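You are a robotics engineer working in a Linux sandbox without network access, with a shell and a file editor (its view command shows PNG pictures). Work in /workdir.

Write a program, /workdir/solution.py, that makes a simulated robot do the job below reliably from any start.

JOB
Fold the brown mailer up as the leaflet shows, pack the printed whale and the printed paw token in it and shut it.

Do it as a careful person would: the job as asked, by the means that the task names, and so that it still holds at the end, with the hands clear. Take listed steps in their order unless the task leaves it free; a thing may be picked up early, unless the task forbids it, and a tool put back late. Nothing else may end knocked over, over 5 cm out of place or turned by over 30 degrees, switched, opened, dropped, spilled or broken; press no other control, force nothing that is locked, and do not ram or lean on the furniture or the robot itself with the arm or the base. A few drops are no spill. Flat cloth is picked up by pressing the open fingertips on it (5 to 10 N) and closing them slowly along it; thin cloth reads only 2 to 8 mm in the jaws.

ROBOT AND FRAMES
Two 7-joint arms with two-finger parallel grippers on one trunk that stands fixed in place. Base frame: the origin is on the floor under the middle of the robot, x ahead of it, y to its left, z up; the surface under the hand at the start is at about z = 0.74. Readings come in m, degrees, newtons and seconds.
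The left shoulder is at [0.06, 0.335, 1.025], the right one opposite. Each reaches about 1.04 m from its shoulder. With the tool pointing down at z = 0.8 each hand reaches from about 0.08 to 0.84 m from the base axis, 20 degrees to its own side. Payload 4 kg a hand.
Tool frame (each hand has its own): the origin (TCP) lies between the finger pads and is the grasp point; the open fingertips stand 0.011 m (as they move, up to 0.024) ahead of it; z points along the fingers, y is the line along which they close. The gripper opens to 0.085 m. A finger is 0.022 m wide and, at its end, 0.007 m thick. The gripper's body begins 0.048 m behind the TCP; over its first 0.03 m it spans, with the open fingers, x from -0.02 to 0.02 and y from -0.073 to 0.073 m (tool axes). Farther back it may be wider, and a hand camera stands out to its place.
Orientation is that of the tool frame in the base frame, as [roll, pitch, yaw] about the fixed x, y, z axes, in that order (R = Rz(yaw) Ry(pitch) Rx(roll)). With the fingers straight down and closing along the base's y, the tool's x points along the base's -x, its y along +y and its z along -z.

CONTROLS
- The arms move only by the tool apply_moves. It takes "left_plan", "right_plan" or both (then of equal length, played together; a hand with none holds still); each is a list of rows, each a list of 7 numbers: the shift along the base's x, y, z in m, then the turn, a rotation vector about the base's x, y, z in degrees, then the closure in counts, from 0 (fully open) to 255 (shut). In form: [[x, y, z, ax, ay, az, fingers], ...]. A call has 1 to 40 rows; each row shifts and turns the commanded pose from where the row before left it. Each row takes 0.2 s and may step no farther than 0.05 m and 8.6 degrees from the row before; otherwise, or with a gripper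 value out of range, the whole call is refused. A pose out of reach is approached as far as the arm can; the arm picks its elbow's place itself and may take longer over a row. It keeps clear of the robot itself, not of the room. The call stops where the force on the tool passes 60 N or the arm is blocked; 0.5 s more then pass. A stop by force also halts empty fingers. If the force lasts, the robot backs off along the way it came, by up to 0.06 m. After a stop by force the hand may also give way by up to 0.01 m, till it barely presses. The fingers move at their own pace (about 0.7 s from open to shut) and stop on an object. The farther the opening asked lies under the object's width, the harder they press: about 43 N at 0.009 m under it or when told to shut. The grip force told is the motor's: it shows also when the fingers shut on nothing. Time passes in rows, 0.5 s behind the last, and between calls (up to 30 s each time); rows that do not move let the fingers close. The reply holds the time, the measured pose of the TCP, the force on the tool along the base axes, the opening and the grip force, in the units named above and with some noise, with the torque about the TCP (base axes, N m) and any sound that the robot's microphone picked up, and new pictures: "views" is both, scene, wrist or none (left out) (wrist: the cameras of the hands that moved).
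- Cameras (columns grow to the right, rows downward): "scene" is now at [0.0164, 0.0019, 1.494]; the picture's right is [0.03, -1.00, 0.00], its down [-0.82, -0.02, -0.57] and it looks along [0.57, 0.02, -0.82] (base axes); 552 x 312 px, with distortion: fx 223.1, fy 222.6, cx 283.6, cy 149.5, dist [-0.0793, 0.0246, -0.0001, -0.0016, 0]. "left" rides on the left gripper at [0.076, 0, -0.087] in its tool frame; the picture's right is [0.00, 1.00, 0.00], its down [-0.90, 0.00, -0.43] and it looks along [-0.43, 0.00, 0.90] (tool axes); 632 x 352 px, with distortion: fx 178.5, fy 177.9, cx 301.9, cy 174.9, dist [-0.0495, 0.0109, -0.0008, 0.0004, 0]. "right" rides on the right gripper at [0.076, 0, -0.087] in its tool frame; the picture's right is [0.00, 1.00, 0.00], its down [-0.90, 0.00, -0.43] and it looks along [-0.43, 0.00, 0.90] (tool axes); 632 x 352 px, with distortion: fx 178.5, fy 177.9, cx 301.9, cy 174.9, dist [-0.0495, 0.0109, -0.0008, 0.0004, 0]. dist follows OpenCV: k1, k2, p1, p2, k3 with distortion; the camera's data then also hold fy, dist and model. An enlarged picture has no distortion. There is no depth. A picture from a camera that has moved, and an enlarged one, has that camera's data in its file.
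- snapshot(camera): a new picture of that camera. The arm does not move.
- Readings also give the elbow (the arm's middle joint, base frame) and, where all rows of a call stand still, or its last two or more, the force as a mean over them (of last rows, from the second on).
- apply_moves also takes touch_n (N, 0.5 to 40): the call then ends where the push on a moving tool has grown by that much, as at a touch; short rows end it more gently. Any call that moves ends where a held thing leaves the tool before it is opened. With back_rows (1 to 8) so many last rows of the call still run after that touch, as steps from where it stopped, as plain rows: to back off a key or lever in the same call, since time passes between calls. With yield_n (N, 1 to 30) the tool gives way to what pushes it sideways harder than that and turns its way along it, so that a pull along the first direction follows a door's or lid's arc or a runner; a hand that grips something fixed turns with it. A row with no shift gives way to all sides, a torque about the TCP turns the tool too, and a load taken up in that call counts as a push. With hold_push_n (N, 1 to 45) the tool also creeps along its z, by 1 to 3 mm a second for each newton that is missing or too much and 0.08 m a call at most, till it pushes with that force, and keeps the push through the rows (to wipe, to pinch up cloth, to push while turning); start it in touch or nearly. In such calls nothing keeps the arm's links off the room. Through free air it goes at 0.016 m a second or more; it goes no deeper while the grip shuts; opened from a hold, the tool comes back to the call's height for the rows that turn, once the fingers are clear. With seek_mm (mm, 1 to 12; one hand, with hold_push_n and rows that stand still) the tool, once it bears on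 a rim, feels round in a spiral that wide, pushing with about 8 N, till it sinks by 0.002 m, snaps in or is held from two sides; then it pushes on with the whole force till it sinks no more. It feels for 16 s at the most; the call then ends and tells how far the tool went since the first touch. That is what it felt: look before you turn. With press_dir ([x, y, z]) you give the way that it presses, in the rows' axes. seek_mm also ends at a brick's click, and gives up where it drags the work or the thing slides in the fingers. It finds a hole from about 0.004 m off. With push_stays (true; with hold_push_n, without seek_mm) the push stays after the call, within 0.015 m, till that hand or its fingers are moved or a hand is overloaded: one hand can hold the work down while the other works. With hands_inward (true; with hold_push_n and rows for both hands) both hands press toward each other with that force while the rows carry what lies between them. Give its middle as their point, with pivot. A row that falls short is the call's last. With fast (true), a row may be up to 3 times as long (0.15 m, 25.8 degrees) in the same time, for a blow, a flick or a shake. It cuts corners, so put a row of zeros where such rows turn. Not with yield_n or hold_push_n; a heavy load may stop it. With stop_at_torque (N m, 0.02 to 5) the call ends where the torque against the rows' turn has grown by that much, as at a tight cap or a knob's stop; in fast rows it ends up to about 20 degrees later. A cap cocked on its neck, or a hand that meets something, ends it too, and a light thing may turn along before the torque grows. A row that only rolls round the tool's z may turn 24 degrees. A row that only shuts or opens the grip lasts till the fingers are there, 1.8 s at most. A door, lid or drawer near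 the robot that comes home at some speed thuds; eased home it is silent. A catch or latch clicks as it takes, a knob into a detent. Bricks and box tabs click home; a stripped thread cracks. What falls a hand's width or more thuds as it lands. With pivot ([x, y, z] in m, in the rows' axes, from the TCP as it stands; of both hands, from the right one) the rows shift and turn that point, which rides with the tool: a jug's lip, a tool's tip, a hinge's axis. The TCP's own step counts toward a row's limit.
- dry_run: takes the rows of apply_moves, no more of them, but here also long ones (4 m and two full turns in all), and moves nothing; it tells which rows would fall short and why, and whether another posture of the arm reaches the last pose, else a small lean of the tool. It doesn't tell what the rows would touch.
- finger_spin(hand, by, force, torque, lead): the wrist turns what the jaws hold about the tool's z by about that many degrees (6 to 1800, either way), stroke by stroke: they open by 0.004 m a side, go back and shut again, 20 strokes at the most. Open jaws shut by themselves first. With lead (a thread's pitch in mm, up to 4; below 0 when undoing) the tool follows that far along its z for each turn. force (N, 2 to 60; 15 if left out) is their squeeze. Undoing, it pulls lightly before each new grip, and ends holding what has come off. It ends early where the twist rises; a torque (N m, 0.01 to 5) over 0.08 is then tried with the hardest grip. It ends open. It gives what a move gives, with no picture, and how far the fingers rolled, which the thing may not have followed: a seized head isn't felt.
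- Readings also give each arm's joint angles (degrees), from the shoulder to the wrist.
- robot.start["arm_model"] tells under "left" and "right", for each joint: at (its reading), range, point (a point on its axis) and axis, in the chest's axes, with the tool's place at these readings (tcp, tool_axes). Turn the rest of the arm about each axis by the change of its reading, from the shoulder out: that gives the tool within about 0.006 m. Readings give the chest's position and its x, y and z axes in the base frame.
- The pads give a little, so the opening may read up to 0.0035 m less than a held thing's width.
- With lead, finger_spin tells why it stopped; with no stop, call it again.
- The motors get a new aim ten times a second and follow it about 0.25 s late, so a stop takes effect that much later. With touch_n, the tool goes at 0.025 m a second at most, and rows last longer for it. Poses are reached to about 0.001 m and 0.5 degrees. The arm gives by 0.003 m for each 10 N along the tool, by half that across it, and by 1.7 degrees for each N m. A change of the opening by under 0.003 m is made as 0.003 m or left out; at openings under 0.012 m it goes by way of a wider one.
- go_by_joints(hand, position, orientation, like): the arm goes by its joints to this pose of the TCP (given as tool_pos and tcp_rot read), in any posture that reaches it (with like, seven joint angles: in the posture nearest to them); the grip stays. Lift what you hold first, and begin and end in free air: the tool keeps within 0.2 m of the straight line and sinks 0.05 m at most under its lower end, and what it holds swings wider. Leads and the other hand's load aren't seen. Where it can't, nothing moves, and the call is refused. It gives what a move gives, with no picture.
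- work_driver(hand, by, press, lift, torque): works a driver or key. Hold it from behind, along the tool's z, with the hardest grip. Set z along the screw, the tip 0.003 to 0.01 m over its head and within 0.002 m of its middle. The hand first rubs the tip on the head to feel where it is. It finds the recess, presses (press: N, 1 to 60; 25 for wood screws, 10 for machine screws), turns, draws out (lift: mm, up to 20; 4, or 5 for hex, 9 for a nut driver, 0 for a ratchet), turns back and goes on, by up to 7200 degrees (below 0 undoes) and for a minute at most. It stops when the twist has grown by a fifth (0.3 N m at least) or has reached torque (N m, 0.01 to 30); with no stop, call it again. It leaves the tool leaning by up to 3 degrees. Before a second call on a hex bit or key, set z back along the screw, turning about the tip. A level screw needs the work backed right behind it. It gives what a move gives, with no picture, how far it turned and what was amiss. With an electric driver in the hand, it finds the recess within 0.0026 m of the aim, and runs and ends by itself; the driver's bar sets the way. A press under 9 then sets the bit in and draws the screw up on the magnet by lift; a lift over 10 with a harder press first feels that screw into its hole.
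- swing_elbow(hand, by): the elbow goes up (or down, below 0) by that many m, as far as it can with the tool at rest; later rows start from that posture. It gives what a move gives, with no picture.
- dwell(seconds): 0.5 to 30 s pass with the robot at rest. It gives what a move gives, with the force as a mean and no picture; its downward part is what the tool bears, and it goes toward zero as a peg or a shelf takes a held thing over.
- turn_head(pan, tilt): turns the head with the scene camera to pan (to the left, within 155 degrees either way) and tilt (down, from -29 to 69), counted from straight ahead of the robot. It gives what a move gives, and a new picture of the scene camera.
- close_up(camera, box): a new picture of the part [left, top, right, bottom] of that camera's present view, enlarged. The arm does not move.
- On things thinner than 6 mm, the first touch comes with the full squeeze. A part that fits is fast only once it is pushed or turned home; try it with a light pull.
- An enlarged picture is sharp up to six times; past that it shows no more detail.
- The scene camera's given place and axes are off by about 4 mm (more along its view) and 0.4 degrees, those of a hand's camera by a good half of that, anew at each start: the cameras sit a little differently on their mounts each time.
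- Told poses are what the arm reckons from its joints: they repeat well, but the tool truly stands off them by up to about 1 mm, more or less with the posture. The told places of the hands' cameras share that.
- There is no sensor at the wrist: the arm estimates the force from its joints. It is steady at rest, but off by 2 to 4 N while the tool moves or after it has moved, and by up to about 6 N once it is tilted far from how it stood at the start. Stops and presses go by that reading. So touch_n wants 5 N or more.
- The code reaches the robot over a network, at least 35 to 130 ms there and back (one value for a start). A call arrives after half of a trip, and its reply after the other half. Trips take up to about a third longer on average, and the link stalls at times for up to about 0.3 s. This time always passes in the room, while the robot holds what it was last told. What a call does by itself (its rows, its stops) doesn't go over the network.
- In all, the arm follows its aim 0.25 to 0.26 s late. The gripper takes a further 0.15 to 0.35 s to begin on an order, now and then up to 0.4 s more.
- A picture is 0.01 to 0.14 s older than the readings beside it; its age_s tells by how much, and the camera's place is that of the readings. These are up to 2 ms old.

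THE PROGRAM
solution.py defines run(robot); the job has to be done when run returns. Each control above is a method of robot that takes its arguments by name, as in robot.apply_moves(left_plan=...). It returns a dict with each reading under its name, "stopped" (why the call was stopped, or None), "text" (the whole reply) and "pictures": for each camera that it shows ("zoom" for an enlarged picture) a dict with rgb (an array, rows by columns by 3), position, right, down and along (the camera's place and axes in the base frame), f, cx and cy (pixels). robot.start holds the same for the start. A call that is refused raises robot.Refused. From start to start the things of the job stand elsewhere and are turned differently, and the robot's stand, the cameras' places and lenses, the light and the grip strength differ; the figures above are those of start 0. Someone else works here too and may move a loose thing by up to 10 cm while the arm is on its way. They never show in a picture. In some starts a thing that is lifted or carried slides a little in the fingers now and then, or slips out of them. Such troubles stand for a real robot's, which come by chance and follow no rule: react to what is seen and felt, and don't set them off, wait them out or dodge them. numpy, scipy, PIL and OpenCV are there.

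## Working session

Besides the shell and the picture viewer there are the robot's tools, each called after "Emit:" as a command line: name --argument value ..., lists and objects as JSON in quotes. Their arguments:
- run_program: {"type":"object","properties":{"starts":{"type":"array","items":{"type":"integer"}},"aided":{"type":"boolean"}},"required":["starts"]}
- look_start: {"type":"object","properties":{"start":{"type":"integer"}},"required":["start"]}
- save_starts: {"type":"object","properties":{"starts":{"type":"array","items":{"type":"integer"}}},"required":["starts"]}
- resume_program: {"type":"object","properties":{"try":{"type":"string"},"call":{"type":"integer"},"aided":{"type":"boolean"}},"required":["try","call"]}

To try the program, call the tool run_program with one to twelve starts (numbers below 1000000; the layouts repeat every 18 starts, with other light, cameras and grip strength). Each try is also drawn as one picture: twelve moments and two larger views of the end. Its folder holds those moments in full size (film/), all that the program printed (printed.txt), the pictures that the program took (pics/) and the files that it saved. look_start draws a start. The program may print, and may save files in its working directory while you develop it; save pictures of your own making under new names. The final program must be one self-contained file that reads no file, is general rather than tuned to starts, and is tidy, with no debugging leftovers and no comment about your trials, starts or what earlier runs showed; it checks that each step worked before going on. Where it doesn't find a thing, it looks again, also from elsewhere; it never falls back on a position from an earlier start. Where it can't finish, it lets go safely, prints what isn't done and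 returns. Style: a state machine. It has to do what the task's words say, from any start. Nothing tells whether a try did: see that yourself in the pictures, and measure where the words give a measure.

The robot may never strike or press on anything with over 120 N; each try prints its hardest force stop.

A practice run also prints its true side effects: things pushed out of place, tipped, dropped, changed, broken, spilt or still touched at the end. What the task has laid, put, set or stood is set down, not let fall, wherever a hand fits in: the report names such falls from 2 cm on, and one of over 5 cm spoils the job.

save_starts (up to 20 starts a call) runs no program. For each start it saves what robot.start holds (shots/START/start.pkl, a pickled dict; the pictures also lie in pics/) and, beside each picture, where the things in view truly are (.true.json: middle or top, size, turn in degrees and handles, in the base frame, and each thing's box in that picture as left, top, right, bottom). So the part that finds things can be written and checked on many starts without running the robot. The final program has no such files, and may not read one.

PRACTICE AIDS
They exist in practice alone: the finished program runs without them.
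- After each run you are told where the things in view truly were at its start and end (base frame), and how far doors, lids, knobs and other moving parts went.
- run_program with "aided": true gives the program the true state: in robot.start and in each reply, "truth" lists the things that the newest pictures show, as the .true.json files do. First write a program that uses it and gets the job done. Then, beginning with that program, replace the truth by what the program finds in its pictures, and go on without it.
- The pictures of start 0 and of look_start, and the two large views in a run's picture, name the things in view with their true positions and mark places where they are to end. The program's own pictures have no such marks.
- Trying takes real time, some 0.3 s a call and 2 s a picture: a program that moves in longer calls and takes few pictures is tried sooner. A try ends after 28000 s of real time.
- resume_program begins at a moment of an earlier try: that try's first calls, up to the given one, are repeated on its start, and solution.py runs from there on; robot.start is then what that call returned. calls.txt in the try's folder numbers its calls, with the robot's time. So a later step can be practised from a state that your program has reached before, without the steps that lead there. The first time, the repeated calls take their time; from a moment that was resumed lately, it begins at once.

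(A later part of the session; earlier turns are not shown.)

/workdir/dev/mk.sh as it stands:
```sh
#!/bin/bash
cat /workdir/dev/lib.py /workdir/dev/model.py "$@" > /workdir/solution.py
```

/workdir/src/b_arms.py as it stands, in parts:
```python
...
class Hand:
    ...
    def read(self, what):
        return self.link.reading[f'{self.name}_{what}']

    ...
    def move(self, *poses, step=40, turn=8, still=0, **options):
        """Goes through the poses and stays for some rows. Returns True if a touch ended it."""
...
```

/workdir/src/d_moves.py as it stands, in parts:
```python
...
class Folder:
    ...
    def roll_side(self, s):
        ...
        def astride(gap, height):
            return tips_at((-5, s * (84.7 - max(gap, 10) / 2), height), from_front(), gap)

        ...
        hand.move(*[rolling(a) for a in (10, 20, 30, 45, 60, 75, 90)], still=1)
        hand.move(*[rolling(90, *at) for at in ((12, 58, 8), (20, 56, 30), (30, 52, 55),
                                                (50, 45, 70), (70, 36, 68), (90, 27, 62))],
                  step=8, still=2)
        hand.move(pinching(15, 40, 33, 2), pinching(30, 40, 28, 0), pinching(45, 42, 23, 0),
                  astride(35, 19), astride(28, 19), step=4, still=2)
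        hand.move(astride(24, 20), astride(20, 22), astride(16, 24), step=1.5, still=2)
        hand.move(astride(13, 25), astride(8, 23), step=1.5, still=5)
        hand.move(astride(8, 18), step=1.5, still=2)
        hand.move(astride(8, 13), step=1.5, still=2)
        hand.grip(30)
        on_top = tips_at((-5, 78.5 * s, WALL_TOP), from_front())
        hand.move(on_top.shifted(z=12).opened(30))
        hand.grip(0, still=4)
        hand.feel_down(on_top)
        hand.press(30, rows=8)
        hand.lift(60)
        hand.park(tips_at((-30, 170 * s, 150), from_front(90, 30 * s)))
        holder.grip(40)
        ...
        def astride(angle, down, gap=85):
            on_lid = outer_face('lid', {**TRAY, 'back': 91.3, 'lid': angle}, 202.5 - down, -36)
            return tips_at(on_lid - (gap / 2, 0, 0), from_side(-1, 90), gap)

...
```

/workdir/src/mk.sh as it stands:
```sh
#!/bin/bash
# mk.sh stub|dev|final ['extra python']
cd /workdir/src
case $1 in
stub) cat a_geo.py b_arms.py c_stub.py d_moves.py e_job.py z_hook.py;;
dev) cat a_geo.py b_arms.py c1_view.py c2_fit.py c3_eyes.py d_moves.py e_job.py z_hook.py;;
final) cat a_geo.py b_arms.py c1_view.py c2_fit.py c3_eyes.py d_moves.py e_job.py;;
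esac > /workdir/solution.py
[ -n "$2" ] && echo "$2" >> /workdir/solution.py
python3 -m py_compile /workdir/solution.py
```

```bash
cd /workdir; cat src/c1_view.py src/c2_fit.py
```

```text
# ---------------------------------------------------------------------------------- pictures

class View:
    """A picture and its camera. The mount is the camera's error: a shift and a turn in its axes."""

    def __init__(self, camera, picture, mount):
        self.camera, self.picture = camera, picture
        self.rgb = cv2.GaussianBlur(picture['rgb'].astype(np.float32), (0, 0), 0.7)
        self.focal = np.array([picture['f'], picture.get('fy', picture['f'])])
        self.centre = np.array([picture['cx'], picture['cy']])
        self.set_mount(mount)

    def set_mount(self, mount):
        axes = np.column_stack([self.picture[name] for name in ('right', 'down', 'along')])
        self.origin = np.array(self.picture['position']) * 1000 + axes @ mount[:3]
        self.axes = axes @ Rotation.from_rotvec(mount[3:], degrees=True).as_matrix()

    def project(self, points):
        ahead = (points - self.origin) @ self.axes
        x, y = np.moveaxis(np.clip(ahead[..., :2] / np.maximum(ahead[..., 2:], 1), -3, 3), -1, 0)
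        if self.picture.get('dist') is not None:
            k1, k2, p1, p2, k3 = self.picture['dist']
            r2 = x * x + y * y
            gain = 1 + r2 * (k1 + r2 * (k2 + r2 * k3))
            x, y = (x * gain + 2 * p1 * x * y + p2 * (r2 + 2 * x * x),
                    y * gain + 2 * p2 * x * y + p1 * (r2 + 2 * y * y))
        return np.stack([x, y], -1) * self.focal + self.centre

    def colours(self, pixels):
        """The colours at a two-dimensional array of places; black outside the picture."""
        return cv2.remap(self.rgb, pixels.astype(np.float32), None, cv2.INTER_LINEAR)

    def within(self, pixels, margin):
        size = np.array(self.rgb.shape[1::-1])
        return ((pixels > margin) & (pixels < size - 1 - margin)).all(-1)

    def balance(self, points):
        """Scales the colours so that the table, on which most of these points lie, is grey."""
        pixels = self.project(points)
        colours = self.colours(pixels[None])[0][self.within(pixels, 2)]
        colours = colours[colours.sum(1) > 0.7 * np.median(colours.sum(1))]
        tint = warmth(colours)
        crowd = (np.abs(tint[:, None] - tint) < 0.015).sum(1) * (np.abs(tint) < 0.12)
        grey = np.median(colours[np.abs(tint - tint[crowd.argmax()]) < 0.015], 0)
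        self.rgb *= 120 / grey


def warmth(rgb):
    """Red against blue, whatever the brightness: about 0.2 on card and 0 on the table."""
    return (rgb[..., 0] - rgb[..., 2]) / (rgb.sum(-1) + 20)


def table_grid(frame, u_span, v_span, step):
    u, v = np.meshgrid(np.arange(*u_span, step), np.arange(*v_span, step), indexing='ij')
    return frame.to_base(np.stack([u, v, 0 * u], -1))


class Outline:
    """Points along the edges of all panels, and which of them a camera sees."""

    def __init__(self):
        self.names = list(PANELS)
        rows = []
        for index, (name, panel) in enumerate(PANELS.items()):
            kin = [other for key, other in PANELS.items() if key == panel.parent or other.parent == name]
            for start, end in zip(panel.outline, np.roll(panel.outline, -1, 0)):
                along = unit(end - start)
                out = along[::-1] * (1, -1)
                out *= np.sign(out @ (start - panel.outline.mean(0)))
                count = int(np.linalg.norm(end - start) / 6)
                for point in np.linspace(start, end, 2 * count + 1)[1::2]:
                    cut = all(outside(other.outline, point[None] + out)[0] > 0 for other in kin)
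                    rows += [(index, cut, face, *point, CARD / 2 * (1 + face), *along, 0, *out, 0)
                             for face in (-1, 1)]
        rows = np.array(rows)
        self.panel, self.cut, self.face = rows[:, 0].astype(int), rows[:, 1] > 0, rows[:, 2:3]
        self.points, self.along, self.out = rows[:, 3:6], rows[:, 6:9], rows[:, 9:12]

    def axes(self, frame, folds):
        """Each panel's axes and origin in the base frame."""
        R, t = (np.array(part) for part in zip(*(placed(name, folds) for name in self.names)))
        return rotation(UP, frame.yaw) @ R, frame.to_base(t)

    def located(self, frame, folds, chosen):
        R, t = self.axes(frame, folds)
        panel = self.panel[chosen]
        return np.einsum('nij,nj->ni', R[panel], self.points[chosen]) + t[panel]

    def hits(self, axes, origin, points):
        """How far beyond each point the ray from the origin first meets card."""
        rays = points - origin
        first = np.full(len(points), np.inf)
        for panel, R, t in zip(PANELS.values(), *axes):
            start, way = (origin - t) @ R, rays @ R
            share = (CARD / 2 - start[2]) / (way[:, 2] + 1e-9)
            inside = outside(panel.outline, start + share[:, None] * way) < 0
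            first = np.where(inside, np.minimum(first, share), first)
        return (first - 1) * np.linalg.norm(rays, axis=1)

    def seen(self, view, frame, folds):
        """The contour points in view: indices, pixels, outward normals, and which have no card behind."""
        R, t = axes = self.axes(frame, folds)
        points, along, out = (np.einsum('nij,nj->ni', R[self.panel], part)
                              for part in (self.points, self.along, self.out))
        points += t[self.panel]
        face, rays = R[self.panel, :, 2] * self.face, points - view.origin
        chosen = np.flatnonzero(((face * rays).sum(1) < 0) != ((out * rays).sum(1) < 0))
        points, along = points[chosen], along[chosen]
        across = np.cross(along, rays[chosen])
        across *= (np.sign((across * (face + out)[chosen]).sum(1)) / np.linalg.norm(across, axis=1))[:, None]
        pixels = view.project(points)
        tangents = view.project(points + along) - pixels
        normals = tangents[:, ::-1] * (1, -1) / (np.linalg.norm(tangents, axis=1)[:, None] + 1e-9)
        normals *= np.sign((normals * (view.project(points + across) - pixels)).sum(1))[:, None]
        gap = self.hits(axes, view.origin, points + 0.5 * across)
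        free = np.isinf(gap) & np.isinf(self.hits(axes, view.origin, points + 4 * across))
        keep = (free | (self.cut[chosen] & (gap > 8) & np.isfinite(gap))) & view.within(pixels, 4)
        return chosen[keep], pixels[keep], normals[keep], free[keep]

    def shadow(self, view, frame, folds, grid):
        """Where on a grid on the table the mailer hides the table from the camera."""
        met = self.hits(self.axes(frame, folds), view.origin, grid.reshape(-1, 3))
        return np.isfinite(met).reshape(grid.shape[:2])


OUTLINE = Outline()


def edge_strength(view, pixels, normals, free, reach):
    """How well the picture shows a card's edge, at half-pixel steps across each contour point."""
    steps = np.arange(-reach - 1, reach + 1.1, 0.5)
    colours = view.colours(pixels[:, None] + normals[:, None] * steps[:, None])
    inner, outer = colours[:, :-4], colours[:, 4:]
    level = colours.mean((1, 2))[:, None] + 15
    change = (inner - outer) / level[..., None]
    strength = np.where(free[:, None], change[..., 0] - change[..., 2], np.abs(change.mean(-1)))
    return steps[2:-2], strength * (warmth(inner) > 0.04) * (outer.mean(-1) > 0.3 * inner.mean(-1))


def match_edges(view, frame, folds, reach):
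    """For the contour points that show: their indices, the edges found, normals and weights."""
    chosen, pixels, normals, free = OUTLINE.seen(view, frame, folds)
    if not len(chosen):
        return chosen, pixels, normals, np.zeros(0)
    steps, strength = edge_strength(view, pixels, normals, free, reach)
    best = (strength * (1 - 0.4 * (steps / reach) ** 2)).argmax(1).clip(1, len(steps) - 2)
    before, peak, after = (strength[np.arange(len(best)), best + k] for k in (-1, 0, 1))
    fine = np.clip(0.5 * (before - after) / np.minimum(before - 2 * peak + after, -1e-6), -1, 1)
    found = pixels + normals * (steps[best] + 0.5 * fine)[:, None]
    good = (peak > 0.06) & (np.abs(steps[best]) < reach - 0.6)
    return chosen[good], found[good], normals[good], np.where(free, 1, 0.35)[good]


def edge_errors(views, matches, frame, folds):
    """Each matched point's distance from its edge, softened so that stray matches weigh little."""
    errors = np.concatenate([
        ((view.project(OUTLINE.located(frame, folds, chosen)) - found) * normals).sum(1) * weights
        for view, (chosen, found, normals, weights) in zip(views, matches)])
    return np.sign(errors) * np.sqrt(np.log1p((errors / 0.8) ** 2))


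def search_mailer(view, frame, folds, span, yaws):
    """The frame within the span at which the mailer best covers the card-coloured patch."""
    step, half = 5, 340
    level = Frame(*frame[:3])
    grid = table_grid(level, (-half - span, half + span + 1), (-half - span, half + span + 1), step)
    colours = view.colours(view.project(grid))
    card = np.clip((warmth(colours) - 0.07) / 0.04, -1, 1) * (colours.mean(-1) > 35)
    middle = grid[span // step:-(span // step), span // step:-(span // step)]
    best = (-np.inf, frame)
    for yaw in yaws:
        shape = OUTLINE.shadow(view, level._replace(yaw=yaw), folds, middle).astype(np.float32)
        rim = cv2.dilate(shape, np.ones((7, 7), np.uint8)) - shape
        pattern = shape / shape.sum() - rim / rim.sum()
        _, score, _, (j, i) = cv2.minMaxLoc(cv2.matchTemplate(card.astype(np.float32), pattern, cv2.TM_CCORR))
        best = max(best, (score / 2, Frame(frame.x + i * step - span, frame.y + j * step - span, frame.z, yaw)))
    return best


def calibrate(views, frame):
    """Fits the flat blank's place and each camera's mount to all the views at once."""
    cameras = sorted({view.camera for view in views})
    spread = np.concatenate([[1e3, 1e3, 1, 1e3]] + [
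        np.array([3, 3, 5, 0.35, 0.35, 0.35]) * (1 if camera == 'scene' else 0.6) for camera in cameras])
    guess = values = np.concatenate([frame, np.zeros(6 * len(cameras))])

    def settle(values):
        mounts = dict(zip(cameras, values[4:].reshape(-1, 6)))
        for view in views:
            view.set_mount(mounts[view.camera])
        return Frame(*values[:4]), mounts

    for reach in (14, 8, 4, 3):
        frame, _ = settle(values)
        matches = [match_edges(view, frame, FLAT, reach) for view in views]
        soften = min(1, 3 / reach)
        matches = [(*match[:3], match[3] * soften) for match in matches]
        values = least_squares(lambda x: np.concatenate([
            0.4 * edge_errors(views, matches, settle(x)[0], FLAT), (x - guess) / spread]),
            values, x_scale=np.minimum(spread, 1), max_nfev=12).x
    return settle(values)


def refine(views, frame, folds, hinges, reaches):
    """Moves the mailer and turns these hinges till its contours lie on the edges in the views."""
    guess = values = np.array([frame.x, frame.y, frame.yaw, *(folds[name] for name in hinges)])
    spread = np.array([30, 30, 10] + [4] * len(hinges))

    def state(x):
        return Frame(x[0], x[1], frame.z, x[2]), {**folds, **dict(zip(hinges, x[3:]))}

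    for reach in reaches:
        matches = [match_edges(view, *state(values), reach) for view in views]
        matches = [(*match[:3], match[3] * min(1, 3 / reach)) for match in matches]
        values = least_squares(lambda x: np.concatenate([
            0.6 * edge_errors(views, matches, *state(x)), (x - guess) / spread]), values, max_nfev=6).x
    return state(values)


def agreement(views, frame, folds, reach=2.5):
    """For each contour point in view, from -1 to 1, whether the pictures show an edge there."""
    marks = [np.zeros(0)]
    for view in views:
        chosen, pixels, normals, free = OUTLINE.seen(view, frame, folds)
        if len(chosen):
            steps, strength = edge_strength(view, pixels, normals, free, reach)
            shown = np.clip(strength / np.where(free, 0.15, 0.1)[:, None], 0, 1)
            marks.append((2 * (shown * (1 - 0.4 * (steps / reach) ** 2)).max(1) - 1) * np.where(free, 1, 0.5))
    return np.concatenate(marks)


def scan_hinge(views, frame, folds, name, usual):
    """The angle of one hinge that the views bear out best; the usual one where they show nothing."""
    angles = np.arange(-10, 125, 1.5 if name in ('back', 'lid') else 3)
    scores = [agreement(views, frame, {**folds, name: angle}).sum() - 0.03 * abs(angle - usual)
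              for angle in angles]
    return float(angles[np.argmax(scores)])


def find_table_edge(view, frame):
    """The x at which the table ends in front of the flat blank, or None."""
    grid = table_grid(Frame(*frame[:3]), (-260, -50), (-200, 200), 1)
    pixels = view.project(grid)
    colours = view.colours(pixels)
    hidden = cv2.dilate(OUTLINE.shadow(view, frame, FLAT, grid).astype(np.uint8), np.ones((13, 13))) > 0
    change = np.linalg.norm(colours[4:] - colours[:-4], axis=-1) / (colours[4:].mean(-1) + 15)
    on_table = (np.abs(warmth(colours[4:])) < 0.08) & view.within(pixels[:-4], 2) & ~hidden[4:]
    profile = (np.minimum(change, 0.6) * on_table).mean(1)
    if profile.max() < 0.1:
        return None
    rise = np.flatnonzero(profile > 0.6 * profile.max())[-1]
    row = max(0, rise - 5) + change[max(0, rise - 5):rise + 3].mean(1).argmax()
    return float(grid[row + 2, 0, 0])


# ------------------------------------------------------------------------------------ things

THING_HEIGHT = 16


class Thing(NamedTuple):
    """A thing to be packed: its width in the jaws and where the TCP sets it down in the tray."""
    name: str
    width: float
    slot: tuple


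class Seen(NamedTuple):
    """Where a thing is to be gripped, the way that its tail points, and the table that it covers."""
    place: np.ndarray
    yaw: float
    cover: np.ndarray


WHALE = Thing('whale', 34, (-12, 28))
TOKEN = Thing('token', 46, (-5, -26))


def find_whale(view, grid):
    """The blue patch of the right size. Its footprint is blue at its foot and at its top."""
    step = grid[1, 0, 0] - grid[0, 0, 0]
    foot, top = (warmth(view.colours(view.project(grid + height * UP))) < -0.1 for height in (1, THING_HEIGHT - 1))
    blue = cv2.morphologyEx((foot & top).astype(np.uint8), cv2.MORPH_CLOSE, np.ones((3, 3)))
    _, labels, boxes, _ = cv2.connectedComponentsWithStats(blue)
    areas = boxes[:, cv2.CC_STAT_AREA] * step ** 2
    fitting = (areas > 500) & (areas < 2800) & (boxes[:, 2:4].max(1) * step < 105)
    if not fitting.any():
        return None
    cover = grid[labels == np.argmin(np.where(fitting, np.abs(areas - 1600), np.inf))]
    middle = cover.mean(0)
    axis = np.linalg.svd(cover - middle, full_matrices=False)[2][0]
    axis *= np.sign((((cover - middle) @ axis) ** 3).sum())
    belly = cover[np.abs((cover - middle) @ axis + 8) < 11].mean(0)
    return Seen(belly, np.degrees(np.arctan2(axis[1], axis[0])) - 7, cover)


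def best_disc(view, grid, evidence):
    """Score and place of the standing disc that best covers the evidence, a function of colour."""
    step = grid[1, 0, 0] - grid[0, 0, 0]
    foot, top = (evidence(view.colours(view.project(grid + height * UP))) for height in (0, THING_HEIGHT))
    radius = np.hypot(*np.meshgrid(*[np.arange(-(34 // step), 34 // step + 1) * step] * 2))
    disc, ring = radius <= TOKEN.width / 2, (radius > TOKEN.width / 2 + 1) & (radius < 34)
    pattern = (disc / disc.sum() - ring / ring.sum()).astype(np.float32)
    scores = cv2.filter2D((foot + top).astype(np.float32) / 2, -1, pattern)
    return scores.max(), grid[np.unravel_index(scores.argmax(), scores.shape)]


def find_token(view, grid):
    """The orange disc. Its glossy top may look pale, so its outline is taken against the table."""
    def orange(rgb):
        hue = (rgb[..., 0] - 2 * rgb[..., 1] + rgb[..., 2]) / (rgb.sum(-1) + 20)
        return np.clip((hue - 0.02) / 0.06, 0, 1) * (warmth(rgb) > 0.1)

    def not_table(rgb):
        light = rgb.mean(-1)
        return np.clip(np.maximum(warmth(rgb) / 0.12, (light / (np.median(light) + 1) - 1.15) / 0.2), 0, 1)

    score, place = best_disc(view, grid, orange)
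    if score < 0.15:
        return None
    score, sharper = best_disc(view, table_grid(Frame(*place), (-60, 60), (-60, 60), 1), not_table)
    if score > 0.4 and np.linalg.norm(sharper - place) < 20:
        place = sharper
    cover = table_grid(Frame(*place), (-24, 25), (-24, 25), 4).reshape(-1, 3)
    return Seen(place, 0, cover[np.linalg.norm(cover - place, axis=1) < 24])


FINDERS = {WHALE: find_whale, TOKEN: find_token}
```

```bash
cd /workdir; cat src/c3_eyes.py; cat dev/lg.py dev/v.py dev/sheet.py; tail -2 solution.py
```

```text
# -------------------------------------------------------------------------------------- eyes

class Eyes:
    """What is known of the mailer, the table and the things, and the looks that find it out."""

    def __init__(self, link, hands):
        self.link, self.hands = link, hands
        self.mounts = {camera: np.zeros(6) for camera in ('scene', *SIDES.values())}
        self.wide = {camera: (picture, self.tool_pose(camera))
                     for camera, picture in link.reading['pictures'].items()}
        self.folds = dict(FLAT)
        self.things = {}
        self.clutter = np.zeros((0, 3))
        self.edge = None
        self.surveys = 0

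    def tool_pose(self, camera):
        for hand in self.hands.values():
            if hand.name == camera:
                return hand.measured()
        return Pose(np.zeros(3), np.eye(3))

    def view(self, camera, picture, centre):
        view = View(camera, picture, self.mounts[camera])
        view.balance(table_grid(Frame(*centre[:2], self.link.frame.z), (-60, 260), (-400, 400), 16).reshape(-1, 3))
        return view

    def snapshot(self, camera, centre):
        picture = self.link.call('snapshot', camera=camera)['pictures'][camera]
        return self.view(camera, picture, centre)

    def close_up(self, camera, centre, half_width):
        """An enlarged picture of what lies round the centre."""
        picture, then = self.wide[camera]
        now = self.tool_pose(camera)
        lens = View(camera, picture, self.mounts[camera])
        point = then.R @ now.R.T @ (centre - now.p) + then.p
        size = np.array(lens.rgb.shape[1::-1])
        half = size * min(0.5, half_width * picture['f'] / np.linalg.norm(point - lens.origin) / size[0])
        middle = np.clip(lens.project(point), half, size - half)
        box = np.concatenate([middle - half, middle + half]).astype(int).tolist()
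        return self.view(camera, self.link.call('close_up', camera=camera, box=box)['pictures']['zoom'], centre)

    def three_views(self, flat):
        """The mailer from the head and from both parked hands."""
        centre = self.link.frame.to_base((60, 0, 10) if flat else (10, 0, 75))
        return [self.close_up(camera, centre, half_width * (1.35 if flat else 1))
                for camera, half_width in (('scene', 250), ('left', 310), ('right', 310))]

    def overview(self):
        return self.close_up('scene', np.array([540, 0, self.link.frame.z]), 600)

    def survey(self):
        """Finds the flat blank, the table's edge and the things, and calibrates the cameras."""
        pan, tilt = ((0, 56), (12, 50), (-12, 62))[self.surveys % 3]
        self.surveys += 1
        picture = self.link.call('turn_head', pan=pan, tilt=tilt)['pictures']['scene']
        self.wide['scene'] = picture, self.tool_pose('scene')
        self.link.frame = Frame(430, 0, self.link.frame.z)
        for hand in self.hands.values():
            hand.by_joints(hand.lookout().shifted(0, 70 * hand.side, 30))
        overview = self.overview()
        score, blank = search_mailer(overview, Frame(520, 0, self.link.frame.z), FLAT, 280, range(-180, 180, 4))
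        if score < 0.4:
            raise Trouble('the blank is not in sight')

        # Each hand looks from two opposite sides, which tells its camera's error from the blank's place.
        self.link.frame, views = Frame(*blank[:3]), []
        above = self.link.frame.to_local(blank.to_base((55, 0, 170)))
        for hand in self.hands.values():
            for yaws in ((0,), (90, 180)):
                hand.move(*[tips_at(above, from_front(90, hand.side * yaw), 85) for yaw in yaws], still=2)
                views.append(self.snapshot(hand.name, blank))
            hand.park()
        views += self.three_views(flat=True)
        frame, mounts = calibrate(views, blank)
        edges = [find_table_edge(view, frame) for view in views[-2:]]
        if min(agreement([view], frame, FLAT).mean() for view in views) < -0.2:
            raise Trouble('the views of the blank do not agree')
        if None in edges or abs(edges[0] - edges[1]) > 6:
            raise Trouble("the table's edge is not in sight")
        self.link.frame, self.mounts, self.edge = frame, mounts, np.mean(edges)
        overview.set_mount(mounts['scene'])
        self.find_things([overview, *views[-2:]])

    def look(self, creases):
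        """Follows the mailer and the things. The creases are hinges just worked, with their usual angles."""
        frame, folds = self.link.frame, {**self.folds, **creases}
        views = self.three_views(flat=folds['back'] < 50)
        overview = self.overview()
        for span, turn, hinges in ((0, 0, creases), (130, 20, creases), (130, 20, folds)):
            if span:
                for _ in range(2):
                    yaws = frame.yaw + np.arange(-turn, turn + 1, 4)
                    frame = search_mailer(overview, frame, folds, span, yaws)[1]
            frame, _ = refine(views, frame, folds, [], (12, 6))
            for name, usual in list(hinges.items()):
                folds[name] = scan_hinge(views, frame, folds, name, usual)
            frame, folds = refine(views, frame, folds, list(folds), (8, 5, 3))
            self.fit = agreement(views, frame, folds).mean()
            if self.fit > 0.3:
                break
        self.link.frame, self.folds = frame, folds
        self.find_things([overview, *views[1:]])

    def find_things(self, views):
        """Looks for each thing in one view after another, and maps what else stands on the table."""
        grid = table_grid(Frame(self.edge, 0, self.link.frame.z), (4, 470), (-580, 580), 2)
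        for thing, finder in FINDERS.items():
            seen = next(filter(None, (finder(view, grid) for view in views)), None)
            if seen:
                self.things[thing] = seen
        grid = grid[2::2, ::2]
        colours = views[0].colours(views[0].project(grid))
        hidden = OUTLINE.shadow(views[0], self.link.frame, self.folds, grid).astype(np.uint8)
        warm = (warmth(colours) > 0.1) & (colours.mean(-1) > 30) & ~cv2.dilate(hidden, np.ones((7, 7))).astype(bool)
        self.clutter = grid[cv2.morphologyEx(warm.astype(np.uint8), cv2.MORPH_OPEN, np.ones((3, 3))) > 0]
        if TOKEN in self.things:
            self.clutter = self.clutter[np.linalg.norm(self.clutter - self.things[TOKEN].place, axis=1) > 42]

    def still_there(self, hand):
        """Whether the mailer lies under the hand where it was last seen."""
        view, frame = self.snapshot(hand.name, self.link.frame), self.link.frame
        here, *elsewhere = (agreement([view], frame._replace(x=frame.x + dx, y=frame.y + dy), self.folds, 4).mean()
                            for dx, dy in ((0, 0), (14, 14), (-14, 14), (14, -14), (-14, -14)))
        return here > max(elsewhere) + 0.25

    def find_from_hand(self, thing, hand):
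        place = self.things[thing].place
        seen = FINDERS[thing](self.snapshot(hand.name, place), table_grid(Frame(*place), (-150, 150), (-150, 150), 1))
        if not seen:
            raise Trouble(f'the {thing.name} is not under the hand')
        self.things[thing] = seen
        return seen

    def packed(self, thing):
        if thing not in self.things:
            return False
        u, v, _ = self.link.frame.to_local(self.things[thing].place)
        return abs(u) < 45 and abs(v) < 72


#!/usr/bin/env python3
"""lg.py RUN STEPWORD KEYS [J]: compact log of steps whose name has the word"""
import sys, glob, re
runs = sorted(glob.glob('/workdir/runs/*')); d = runs[-1] if sys.argv[1] == 'last' else sorted(glob.glob(f'/workdir/runs/{sys.argv[1]}*'))[-1]
keys = sys.argv[3].split(',') if len(sys.argv) > 3 else []; on = False
for l in open(d + '/log.txt').read().split('\n'):
    if l.startswith('=='): on = re.search(sys.argv[2], l)
    if not on or 'close_up:' in l: continue
    l = re.sub(r' ([A-Z]{2,3})=-?[\d.]+', lambda m: m.group(0) if m.group(1) in keys else '', l)
    if len(sys.argv) < 5: l = re.sub(r' J\[[^\]]*\]', '', l)
    l = re.sub(r'<[^ ]*', '', l).replace('. ', ' ').replace('.]', ']').replace('[ ', '[').replace("stopped in row", 'row').replace("'s line, as far along as the tool got", '')
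    print(l[:220])
import pickle, glob, sys
exec(open('/workdir/src/a_geo.py').read())
np.set_printoptions(precision=1, suppress=True, linewidth=200)
def load(run): return pickle.load(open(glob.glob(f'/workdir/runs/{run}*/pics.pkl')[0], 'rb'))
def tframe(rec):
    T = rec['T']; m = T['brown mailer']; yaw = m['yaw'] + 90
    a, b = (np.array(T[f'{s} outer wall']['pivot']) * 1000 for s in ('left', 'right'))
    if 'left inner wall' in rec['fresh'] and 'right inner wall' in rec['fresh'] and abs(T['left outer wall']['now']) < 3 and abs(T['right outer wall']['now']) < 3:
        a, b = (np.array(T[f'{s} inner wall']['centre']) * 1000 for s in ('left', 'right')); y2 = np.degrees(np.arctan2(-(a - b)[0], (a - b)[1])); yaw = float(np.clip(y2, yaw - .5, yaw + .5))
    return Frame(m['centre'][0] * 1000, m['centre'][1] * 1000, 740, yaw)
for _f in ('c1_view','c2_fit'): exec(open(f'/workdir/src/{_f}.py').read())
#!/usr/bin/env python3
"""sheet.py RUN [cols] [scale] [first] [last]: contact sheet of the run's pictures -> tmp/sheet.png"""
import sys, glob, os, cv2, numpy as np
a = sys.argv[1:]
run = a[0] if a else 'last'
runs = sorted(glob.glob('/workdir/runs/*'))
d = runs[-1] if run == 'last' else [r for r in runs if os.path.basename(r).startswith(run)][-1]
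cols = int(a[1]) if len(a) > 1 else 3; sc = float(a[2]) if len(a) > 2 else 1
fs = [f for f in sorted(glob.glob(d + '/pics/*.png')) if not os.path.basename(f).startswith('000')]
if len(a) > 3:
    if ',' in a[3]: sel = set(map(int, filter(None, a[3].split(',')))); fs = [f for f in fs if int(os.path.basename(f).split('_')[0]) in sel]
    else:
        lo = int(a[3]); hi = int(a[4]) if len(a) > 4 else 10**9
        fs = fs[lo:] if lo < 0 else [f for f in fs if lo <= int(os.path.basename(f).split('_')[0]) <= hi]
W, H = int(552 * sc), int(312 * sc); ims = []
for f in fs:
    im = cv2.resize(cv2.imread(f), (W, H), interpolation=cv2.INTER_AREA if sc <= 1 else cv2.INTER_CUBIC)
    cv2.putText(im, os.path.basename(f)[:-4], (3, 14), 0, 0.45, (0, 255, 255), 1, cv2.LINE_AA); ims.append(im)
while len(ims) % cols: ims.append(np.zeros_like(ims[0]))
cv2.imwrite('/workdir/tmp/sheet.png', np.vstack([np.hstack(ims[i:i + cols]) for i in range(0, len(ims), cols)]))
print(d, len(fs))
    OPT.update(first=first, last=last, setup=setup)
OPT.update(truth=1, tries=1); resumed(9, mounts={'left': [0.085, 0.027, 2.36, 0.025, 0.099, 0.057], 'right': [-0.797, 0.096, 1.129, 0.12, 0.093, -0.054], 'scene': [-0.131, 1.177, -0.206, -0.08, -0.034, -0.01]})
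```

Emit:
resume_program --try "043_start0" --call 178 --aided true

```text
start 0: the program ran to its end; ended at 767 s after 168 calls; force stops 0; side effects: none; picture: runs/044_start0/film.png
truly, at the start (base frame, m): brown mailer middle [0.54, -0.032, 0.741], turned -79.0 degrees; printed whale middle [0.546, 0.302, 0.748], turned 154.0 degrees; brown mailer inside top [0.544, -0.031, 0.743], turned -79.0 degrees; printed paw token middle [0.565, -0.351, 0.748], turned -108.0 degrees; brown mailer left inner wall middle [0.506, 0.142, 0.741], turned to -0.0 degrees (shut 90.0, open 0.0); brown mailer right front ear middle [0.484, -0.146, 0.741], turned to -0.0 degrees (shut 90.0, open 0.0); brown mailer right inner wall middle [0.575, -0.206, 0.741], turned to -0.0 degrees (shut 90.0, open 0.0); brown mailer right wall top middle [0.569, -0.175, 0.741], turned to -0.0 degrees (shut 90.0, open 0.0); brown mailer left wall top middle [0.512, 0.111, 0.741], turned to -0.0 degrees (shut 90.0, open 0.0); brown mailer left front ear middle [0.445, 0.052, 0.741], turned to -0.0 degrees (shut 90.0, open 0.0); brown mailer right outer wall middle [0.562, -0.143, 0.741], turned to -0.0 degrees (shut 90.0, open 0.0); brown mailer left outer wall middle [0.518, 0.079, 0.741], turned to -0.0 degrees (shut 90.0, open 0.0); brown mailer left back ear middle [0.596, 0.082, 0.741], turned to 0.0 degrees (shut 90.0, open 0.0); brown mailer right back ear middle [0.635, -0.116, 0.741], turned to 0.0 degrees (shut 90.0, open 0.0); brown mailer front wall middle [0.464, -0.047, 0.741], turned to 0.0 degrees (shut 90.0, open 0.0); shipping box middle [0.688, -0.338, 0.77], turned 87.0 degrees
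truly, at the end (base frame, m): brown mailer middle [0.472, -0.014, 0.741], turned -91.0 degrees; printed whale middle [0.475, 0.02, 0.751], turned 2.0 degrees; brown mailer left wall top middle [0.473, 0.067, 0.8], turned to 93.9 degrees (shut 90.0, open 0.0); brown mailer right wall top middle [0.471, -0.094, 0.8], turned to 94.0 degrees (shut 90.0, open 0.0); shipping box middle [0.688, -0.338, 0.77], turned 87.0 degrees; brown mailer left outer wall middle [0.474, 0.07, 0.771], turned to 89.5 degrees (shut 90.0, open 0.0); brown mailer right outer wall middle [0.471, -0.097, 0.771], turned to 89.5 degrees (shut 90.0, open 0.0); brown mailer left inner wall middle [0.473, 0.063, 0.771], turned to 85.4 degrees (shut 90.0, open 0.0); brown mailer right inner wall middle [0.471, -0.09, 0.771], turned to 85.3 degrees (shut 90.0, open 0.0); brown mailer lid middle [0.473, -0.014, 0.798], turned to 91.4 degrees (shut 90.0, open 0.0); brown mailer tuck flap middle [0.426, -0.013, 0.77], turned to 88.1 degrees (shut 90.0, open 0.0); brown mailer front wall middle [0.423, -0.013, 0.771], turned to 89.3 degrees (shut 90.0, open 0.0); brown mailer back wall middle [0.521, -0.014, 0.771], turned to 91.1 degrees (shut 90.0, open 0.0)
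truly, parts that move: brown mailer left inner wall turns from 90 (shut) to 0 (open) degrees: -0 at the start, -0 to 110.2 on the way, 85.4 at the end; brown mailer right front ear turns from 90 (shut) to 0 (open) degrees: -0 at the start, -13.3 to 158.9 on the way, 89.4 at the end; brown mailer right inner wall turns from 90 (shut) to 0 (open) degrees: -0 at the start, -0 to 109.5 on the way, 85.3 at the end; brown mailer right wall top turns from 90 (shut) to 0 (open) degrees: -0 at the start, -0.4 to 98 on the way, 94 at the end; brown mailer left wall top turns from 90 (shut) to 0 (open) degrees: -0 at the start, -0 to 94.1 on the way, 93.9 at the end; brown mailer left front ear turns from 90 (shut) to 0 (open) degrees: -0 at the start, -13.3 to 161 on the way, 89.4 at the end; brown mailer right outer wall turns from 90 (shut) to 0 (open) degrees: -0 at the start, -0 to 90.5 on the way, 89.5 at the end; brown mailer left outer wall turns from 90 (shut) to 0 (open) degrees: -0 at the start, -0 to 90.5 on the way, 89.5 at the end
#7 t391 : LFE=91 LBE=92 RFE=93 M(469,-20,741,0,t0) | err [-0.7 -0.3 0.1] fit0.82
#36 t463 roll the left wall ove: FR=90 BA=88 LFE=89 LBE=89 LO=90 LT=94 LI=85 RFE=93 RBE=92 M(468,-22,741,0,t0) | err [ 0.1 -0.7 -0.2] LT+5 FR-5 fit0.70
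#64 t521 roll the right wall ov: FR=90 BA=89 LFE=89 LBE=89 LO=90 LT=94 LI=85 RFE=89 RBE=89 RO=90 RT=94 RI=85 M(468,-21,741,0,t0) | err [-0.5 -0.7 0. ] RI-33 RT-33 fit0.82
#85 t562 pack the whale: FR=90 BA=89 LFE=89 LBE=89 LO=90 LT=94 LI=85 RFE=89 RBE=89 RO=90 RT=94 RI=85 M(468,-21,741,0,t0) | err [-0.6 -0.8 0. ] whale!13 w[ 4. 34. 11.]y3t0 p[ 97. -330. 8.]y-108t0 fit0.89
#106 t600 pack the token: FR=90 BA=89 LFE=89 LBE=89 LO=90 LT=94 LI=85 RFE=89 RBE=89 RO=90 RT=94 RI=85 M(468,-21,741,0,t0) | err [-0.6 -0.5 -0. ] whale!13 w[ 4. 34. 11.]y3t0 p[ 2. -32. 11.]y-112t0 fit0.89
#120 t628 crease the tuck flap: FR=90 BA=90 TU=67 LFE=89 LBE=89 LO=90 LT=94 LI=85 RFE=89 RBE=89 RO=90 RT=94 RI=85 M(469,-16,741,0,t0) | err [-0.1 -1.2 -0.1] whale!12 fit0.90
#133 t656 fold the left wing in: FR=90 BA=90 TU=67 LFE=89 LBE=89 LO=90 LT=94 LI=85 LW=94 RFE=89 RBE=89 RO=90 RT=94 RI=85 M(471,-12,741,0,t0) | err [-0.6 -1.2 -0.4] whale!12 fit0.88
#148 t697 fold the right wing in: FR=90 BA=89 TU=67 LFE=89 LBE=89 LO=90 LT=94 LI=85 LW=94 RFE=89 RBE=89 RO=90 RT=94 RI=85 RW=92 M(472,-13,741,0,t0) | err [-1. -0.4 -0.6] whale!14 fit0.87
#168 t767 shut the lid: FR=89 BA=91 LI=91 TU=88 LFE=89 LBE=89 LO=90 LT=94 LI=85 LW=94 RFE=89 RBE=89 RO=90 RT=94 RI=85 RW=92 M(472,-14,741,-1,t0) | err [-0.4 -0.7 0. ] LI+28 TU-20 token!640 fit0.92
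The mailer is folded, packed and shut.
real 649s
```

View /workdir/runs/044_start0/film.png

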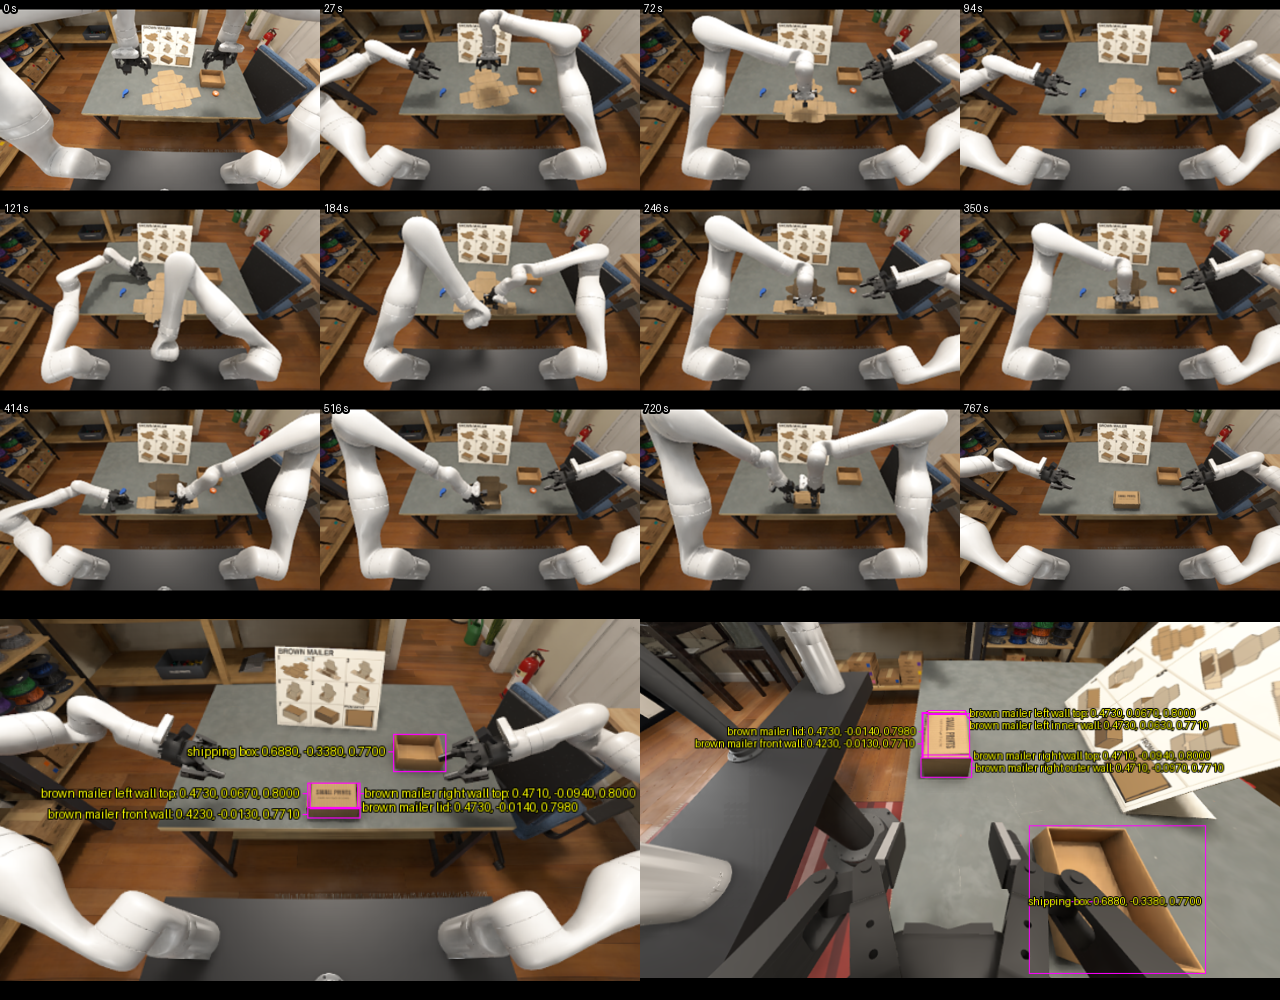

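```bash
cd /workdir; python3 dev/lg.py last 'roll the left' FR,BA,LO,LT,LI; python3 dev/lg.py last 'pack' XX
```

```text
== roll the left wall over
#8 t410 roll_side:1024 L[-14 243 30] F[1 3 2] w0.0 > FR=74 BA=83 M(469,-20,741,0,t0)
#9 t414 roll_side:1025 R[-55 -37 53] F[1 0 0] w63.7 > FR=74 BA=83 M(469,-20,741,0,t0)
#10 t416 roll_side:1026 R[-49 -40 59] F[1 -0 2] w2.9 > FR=90 BA=81 M(468,-21,741,0,t0)
#11 t418 roll_side:1027 R[-49 -51 65] F[-1 -0 -1] w2.9 > FR=90 BA=81 M(468,-23,755,0,t9)
#12 t419 roll_side:1028 L[-15 211 23] F[2 3 4] w0.0 > FR=90 BA=81 M(468,-23,755,0,t9)
#13 t421 roll_side:1029 R[-49 -40 59] F[1 -1 4] w2.9 > FR=90 BA=81 LO=10 LT=5 LI=5 M(469,-21,742,0,t0)
#14 t423 roll_side:1031 L[-15 98 123] F[0 2 2] w0.0 > FR=90 BA=81 LO=89 LT=7 LI=6 M(469,-21,742,0,t0)
#15 t426 roll_side:1032 L[-14 73 67] F[-1 3 4] w62.3 > FR=90 BA=81 LO=90 LT=76 LI=12 M(469,-21,742,0,t0)
#16 t430 roll_side:1035 L[-5 70 43] F[0 1 3] w28.1 || row 13 (left hand): the held thing left the tool; the commanded pose is now the measured one > FR=90 BA=82 LO=89 LT=84 LI=73 M(469,-22,742,0,t0)
#17 t430 roll_side:1035 L[-5 70 43] F[-0 -0 3] w28.1 > FR=90 BA=82 LO=89 LT=84 LI=73 M(469,-22,742,0,t0)
#18 t433 roll_side:1037 L[-5 76 47] F[-1 0 -1] w16.6 > FR=90 BA=82 LO=89 LT=77 LI=93 M(469,-21,743,0,t1)
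#19 t436 roll_side:1038 L[-5 80 47] F[-2 -1 -0] w9.4 > FR=91 BA=82 LO=90 LT=70 LI=110 M(469,-21,743,0,t1)
#20 t437 roll_side:1039 L[-5 79 45] F[-1 -2 6] w9.4 > FR=90 BA=82 LO=90 LT=70 LI=110 M(469,-22,742,0,t0)
#21 t439 roll_side:1040 L[-4 79 41] F[0 -1 8] w9.7 > FR=90 BA=82 LO=90 LT=76 LI=104 M(469,-22,742,0,t0)
#22 t441 grip:331 L[-5 79 41] F[0 0 2] w29.9 > FR=90 BA=82 LO=90 LT=76 LI=103 M(469,-22,742,0,t0)
#23 t443 roll_side:1043 L[-6 78 98] F[0 2 1] w29.9 > FR=90 BA=82 LO=90 LT=76 LI=103 M(469,-22,742,0,t0)
#24 t445 grip:331 L[-6 78 98] F[0 2 1] w0.0 > FR=90 BA=82 LO=90 LT=76 LI=103 M(469,-22,742,0,t0)
#25 t446 feel_down:340 L[-5 78 92] F[1 1 2] w0.0 > FR=90 BA=82 LO=90 LT=76 LI=103 M(469,-22,742,0,t0)
#26 t448 feel_down:341 L[-5 78 88] F[1 1 3] w0.0 || heard: click / row 5 (left hand): touch > FR=90 BA=82 LO=90 LT=80 LI=99 M(469,-22,742,0,t0)
#27 t450 press:344 L[-5 77 86] F[-5 5 31] w0.0 > FR=90 BA=88 LO=90 LT=94 LI=85 M(469,-22,742,0,t0)
#28 t452 lift:335 L[-5 79 131] F[0 2 2] w0.0 > FR=90 BA=88 LO=90 LT=94 LI=85 M(469,-22,742,0,t0)
#29 t456 park:364 L[0 316 210] F[0 4 2] w60.1 > FR=90 BA=88 LO=90 LT=94 LI=85 M(468,-22,742,0,t0)
#30 t458 grip:331 R[-49 -41 59] F[0 0 0] w40.0 > FR=90 BA=88 LO=90 LT=94 LI=85 M(468,-22,741,0,t0)
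#31 t460 lift:335 R[-50 -76 140] F[1 -1 -1] w40.0 > FR=90 BA=88 LT=94 M(468,-22,741,0,t0)
#32 t463 park:364 R[-0 -316 210] F[2 0 1] w60.1 > LO=90 LT=94 M(468,-22,741,0,t0)
#36 t463 roll the left wall ove: FR=90 BA=88 LO=90 LT=94 LI=85 M(468,-22,741,0,t0) | err [0.1 -0.7 -0.2] LT+5 FR-5 fit0.70
== pack the whale
#65 t526 pick:1170 L[93 319 150] F[2 2 2] w60.1 > M(468,-21,741,0,t0)
#66 t0 snapshot:726 > M(468,-21,741,0,t0)
#67 t530 pick:1177 L[93 318 89] F[1 1 3] w60.1 > M(468,-21,741,0,t0)
#68 t0 snapshot:726 > M(468,-21,741,0,t0)
#69 t532 pick:1177 L[93 318 59] F[-1 3 1] w60.1 > M(468,-21,741,0,t0)
#70 t0 snapshot:726 > M(468,-21,741,0,t0)
#71 t534 pick:1184 L[92 317 26] F[-0 4 1] w60.1 > M(468,-21,741,0,t0)
#72 t537 grip:331 L[92 317 26] F[-0 4 2] w33.5 > M(468,-21,741,0,t0)
#73 t538 pick:1190 L[92 318 38] F[2 1 2] w33.5 > M(468,-21,741,0,t0)
#74 t542 pack:1208 L[92 318 68] F[2 2 2] w33.5 > M(468,-21,741,0,t0)
#75 t545 pack:1210 L[-12 160 111] F[1 3 1] w33.5 > M(468,-21,741,0,t0)
#76 t547 pack:1215 L[-12 28 111] F[0 2 1] w33.5 > M(468,-21,741,0,t0)
#77 t551 set_down:1196 L[-13 28 38] F[0 1 0] w33.5 > M(468,-21,741,0,t0)
#78 t552 set_down:1197 L[-12 28 33] F[-1 -0 2] w33.5 || row 5 (left hand): touch > M(468,-21,741,0,t0)
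#79 t554 grip:331 L[-12 28 33] F[-1 -0 2] w42.5 > M(468,-21,741,0,t0)
#80 t557 lift:335 L[-13 28 133] F[0 3 1] w42.5 > M(468,-21,741,0,t0)
#81 t562 park:364 L[1 316 210] F[0 1 4] w60.5 > M(468,-21,741,0,t0)
#85 t562 pack the whale: M(468,-21,741,0,t0) | err [-0.6 -0.8 0 ] whale!13 w[4 34 11]y3t0 p[97 -330 8]y-108t0 fit0.89
== pack the token
#86 t566 pick:1170 R[97 -329 146] F[-0 -0 1] w72.0 > M(468,-21,741,0,t0)
#87 t0 snapshot:726 > M(468,-21,741,0,t0)
#88 t570 pick:1177 R[94 -333 85] F[1 -1 2] w72.0 > M(468,-21,741,0,t0)
#89 t0 snapshot:726 > M(468,-21,741,0,t0)
#90 t572 pick:1177 R[94 -330 56] F[0 2 3] w72.0 > M(468,-21,741,0,t0)
#91 t0 snapshot:726 > M(468,-21,741,0,t0)
#92 t574 pick:1184 R[92 -331 24] F[1 2 1] w72.0 > M(468,-21,741,0,t0)
#93 t577 grip:331 R[92 -331 25] F[1 2 1] w46.1 > M(468,-21,741,0,t0)
#94 t578 pick:1190 R[92 -331 37] F[1 1 -1] w46.1 > M(468,-21,741,0,t0)
#95 t580 pack:1208 R[92 -331 67] F[1 -0 1] w46.1 > M(468,-21,741,0,t0)
#96 t582 pack:1210 R[-5 -161 110] F[0 -0 -1] w46.1 > M(468,-21,741,0,t0)
#97 t585 pack:1215 R[-5 -27 110] F[-0 1 1] w46.1 > M(468,-21,741,0,t0)
#98 t588 set_down:1196 R[-4 -27 36] F[-0 0 1] w46.1 > M(468,-21,741,0,t0)
#99 t590 set_down:1197 R[-4 -27 32] F[-0 0 2] w46.1 || row 5 (right hand): touch > M(468,-21,741,0,t0)
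#100 t592 grip:331 R[-4 -27 32] F[0 1 2] w55.4 > M(468,-21,741,0,t0)
#101 t595 lift:335 R[-4 -27 132] F[1 1 0] w55.4 > M(468,-21,741,0,t0)
#102 t600 park:364 R[-0 -315 210] F[1 0 2] w60.5 > M(468,-21,741,0,t0)
#106 t600 pack the token: M(468,-21,741,0,t0) | err [-0.6 -0.5 -0 ] whale!13 w[4 34 11]y3t0 p[2 -32 11]y-112t0 fit0.89
```

```bash
cd /workdir; python3 - <<'E'
p='src/d_moves.py'; s=open(p).read()
s=s.replace("""        hand.move(astride(8, 18), step=1.5, still=2)
        hand.move(astride(8, 13), step=1.5, still=2)
""","""        clicks = self.link.clicks
        for height in (13, 9, 5):
            if self.link.clicks == clicks:
                hand.move(astride(8, height), step=1.5, still=2)
""")
open(p,'w').write(s)
E
src/mk.sh dev "OPT.update(truth=1, tries=1); resumed(9, 11, mounts=$(cat tmp/m0.txt))"; python3 dev/lg.py 044 'roll the right' FR,BA,RO,RT,RI | sed -n 9,22p
```

```text
#44 t486 roll_side:1032 R[-14 -74 67] F[0 -1 2] w61.9 > FR=90 RO=90 RT=75 RI=11 M(468,-21,742,0,t0)
#45 t489 roll_side:1035 R[-5 -70 43] F[0 2 -1] w28.1 > FR=90 BA=89 RO=89 RT=98 RI=57 M(468,-22,742,0,t0)
#46 t491 roll_side:1037 R[-5 -77 47] F[2 3 -5] w16.9 > FR=90 RO=89 RT=79 RI=91 M(468,-23,743,0,t1)
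#47 t494 roll_side:1038 R[-5 -80 47] F[3 5 -2] w9.4 > FR=91 RO=90 RT=71 RI=110 M(468,-22,743,0,t1)
#48 t496 roll_side:1039 R[-4 -79 45] F[2 4 6] w9.7 > FR=90 RO=90 RT=74 RI=106 M(468,-21,742,0,t0)
#49 t498 roll_side:1040 R[-4 -79 42] F[0 2 9] w9.7 || heard: click > FR=90 RO=90 RT=80 RI=100 M(468,-21,741,0,t0)
#50 t500 grip:331 R[-4 -79 42] F[2 3 1] w29.9 > FR=90 RO=90 RT=81 RI=99 M(468,-21,742,0,t0)
#51 t501 roll_side:1043 R[-5 -79 100] F[-0 0 -0] w29.9 > FR=90 RO=90 RT=81 RI=99 M(468,-21,742,0,t0)
#52 t503 grip:331 R[-4 -78 99] F[-0 0 -0] w0.0 > FR=90 RO=90 RT=81 RI=99 M(468,-21,742,0,t0)
#53 t504 feel_down:340 R[-5 -78 94] F[0 0 1] w0.0 > FR=90 RO=90 RT=81 RI=99 M(468,-21,742,0,t0)
#54 t506 feel_down:341 R[-5 -79 87] F[-1 -0 2] w0.0 || row 6 (right hand): touch > FR=90 RO=90 RT=81 RI=98 M(468,-21,742,0,t0)
#55 t508 press:344 R[-5 -77 85] F[-5 -5 31] w0.0 > FR=90 RO=90 RT=94 RI=85 M(468,-21,742,0,t0)
#56 t510 lift:335 R[-5 -78 130] F[-0 2 2] w0.0 > FR=90 RO=90 RT=94 RI=85 M(468,-21,742,0,t0)
#57 t514 park:364 R[1 -316 211] F[-1 -0 -1] w60.1 > FR=90 BA=89 RT=94 RI=85 M(468,-21,742,0,t0)
```

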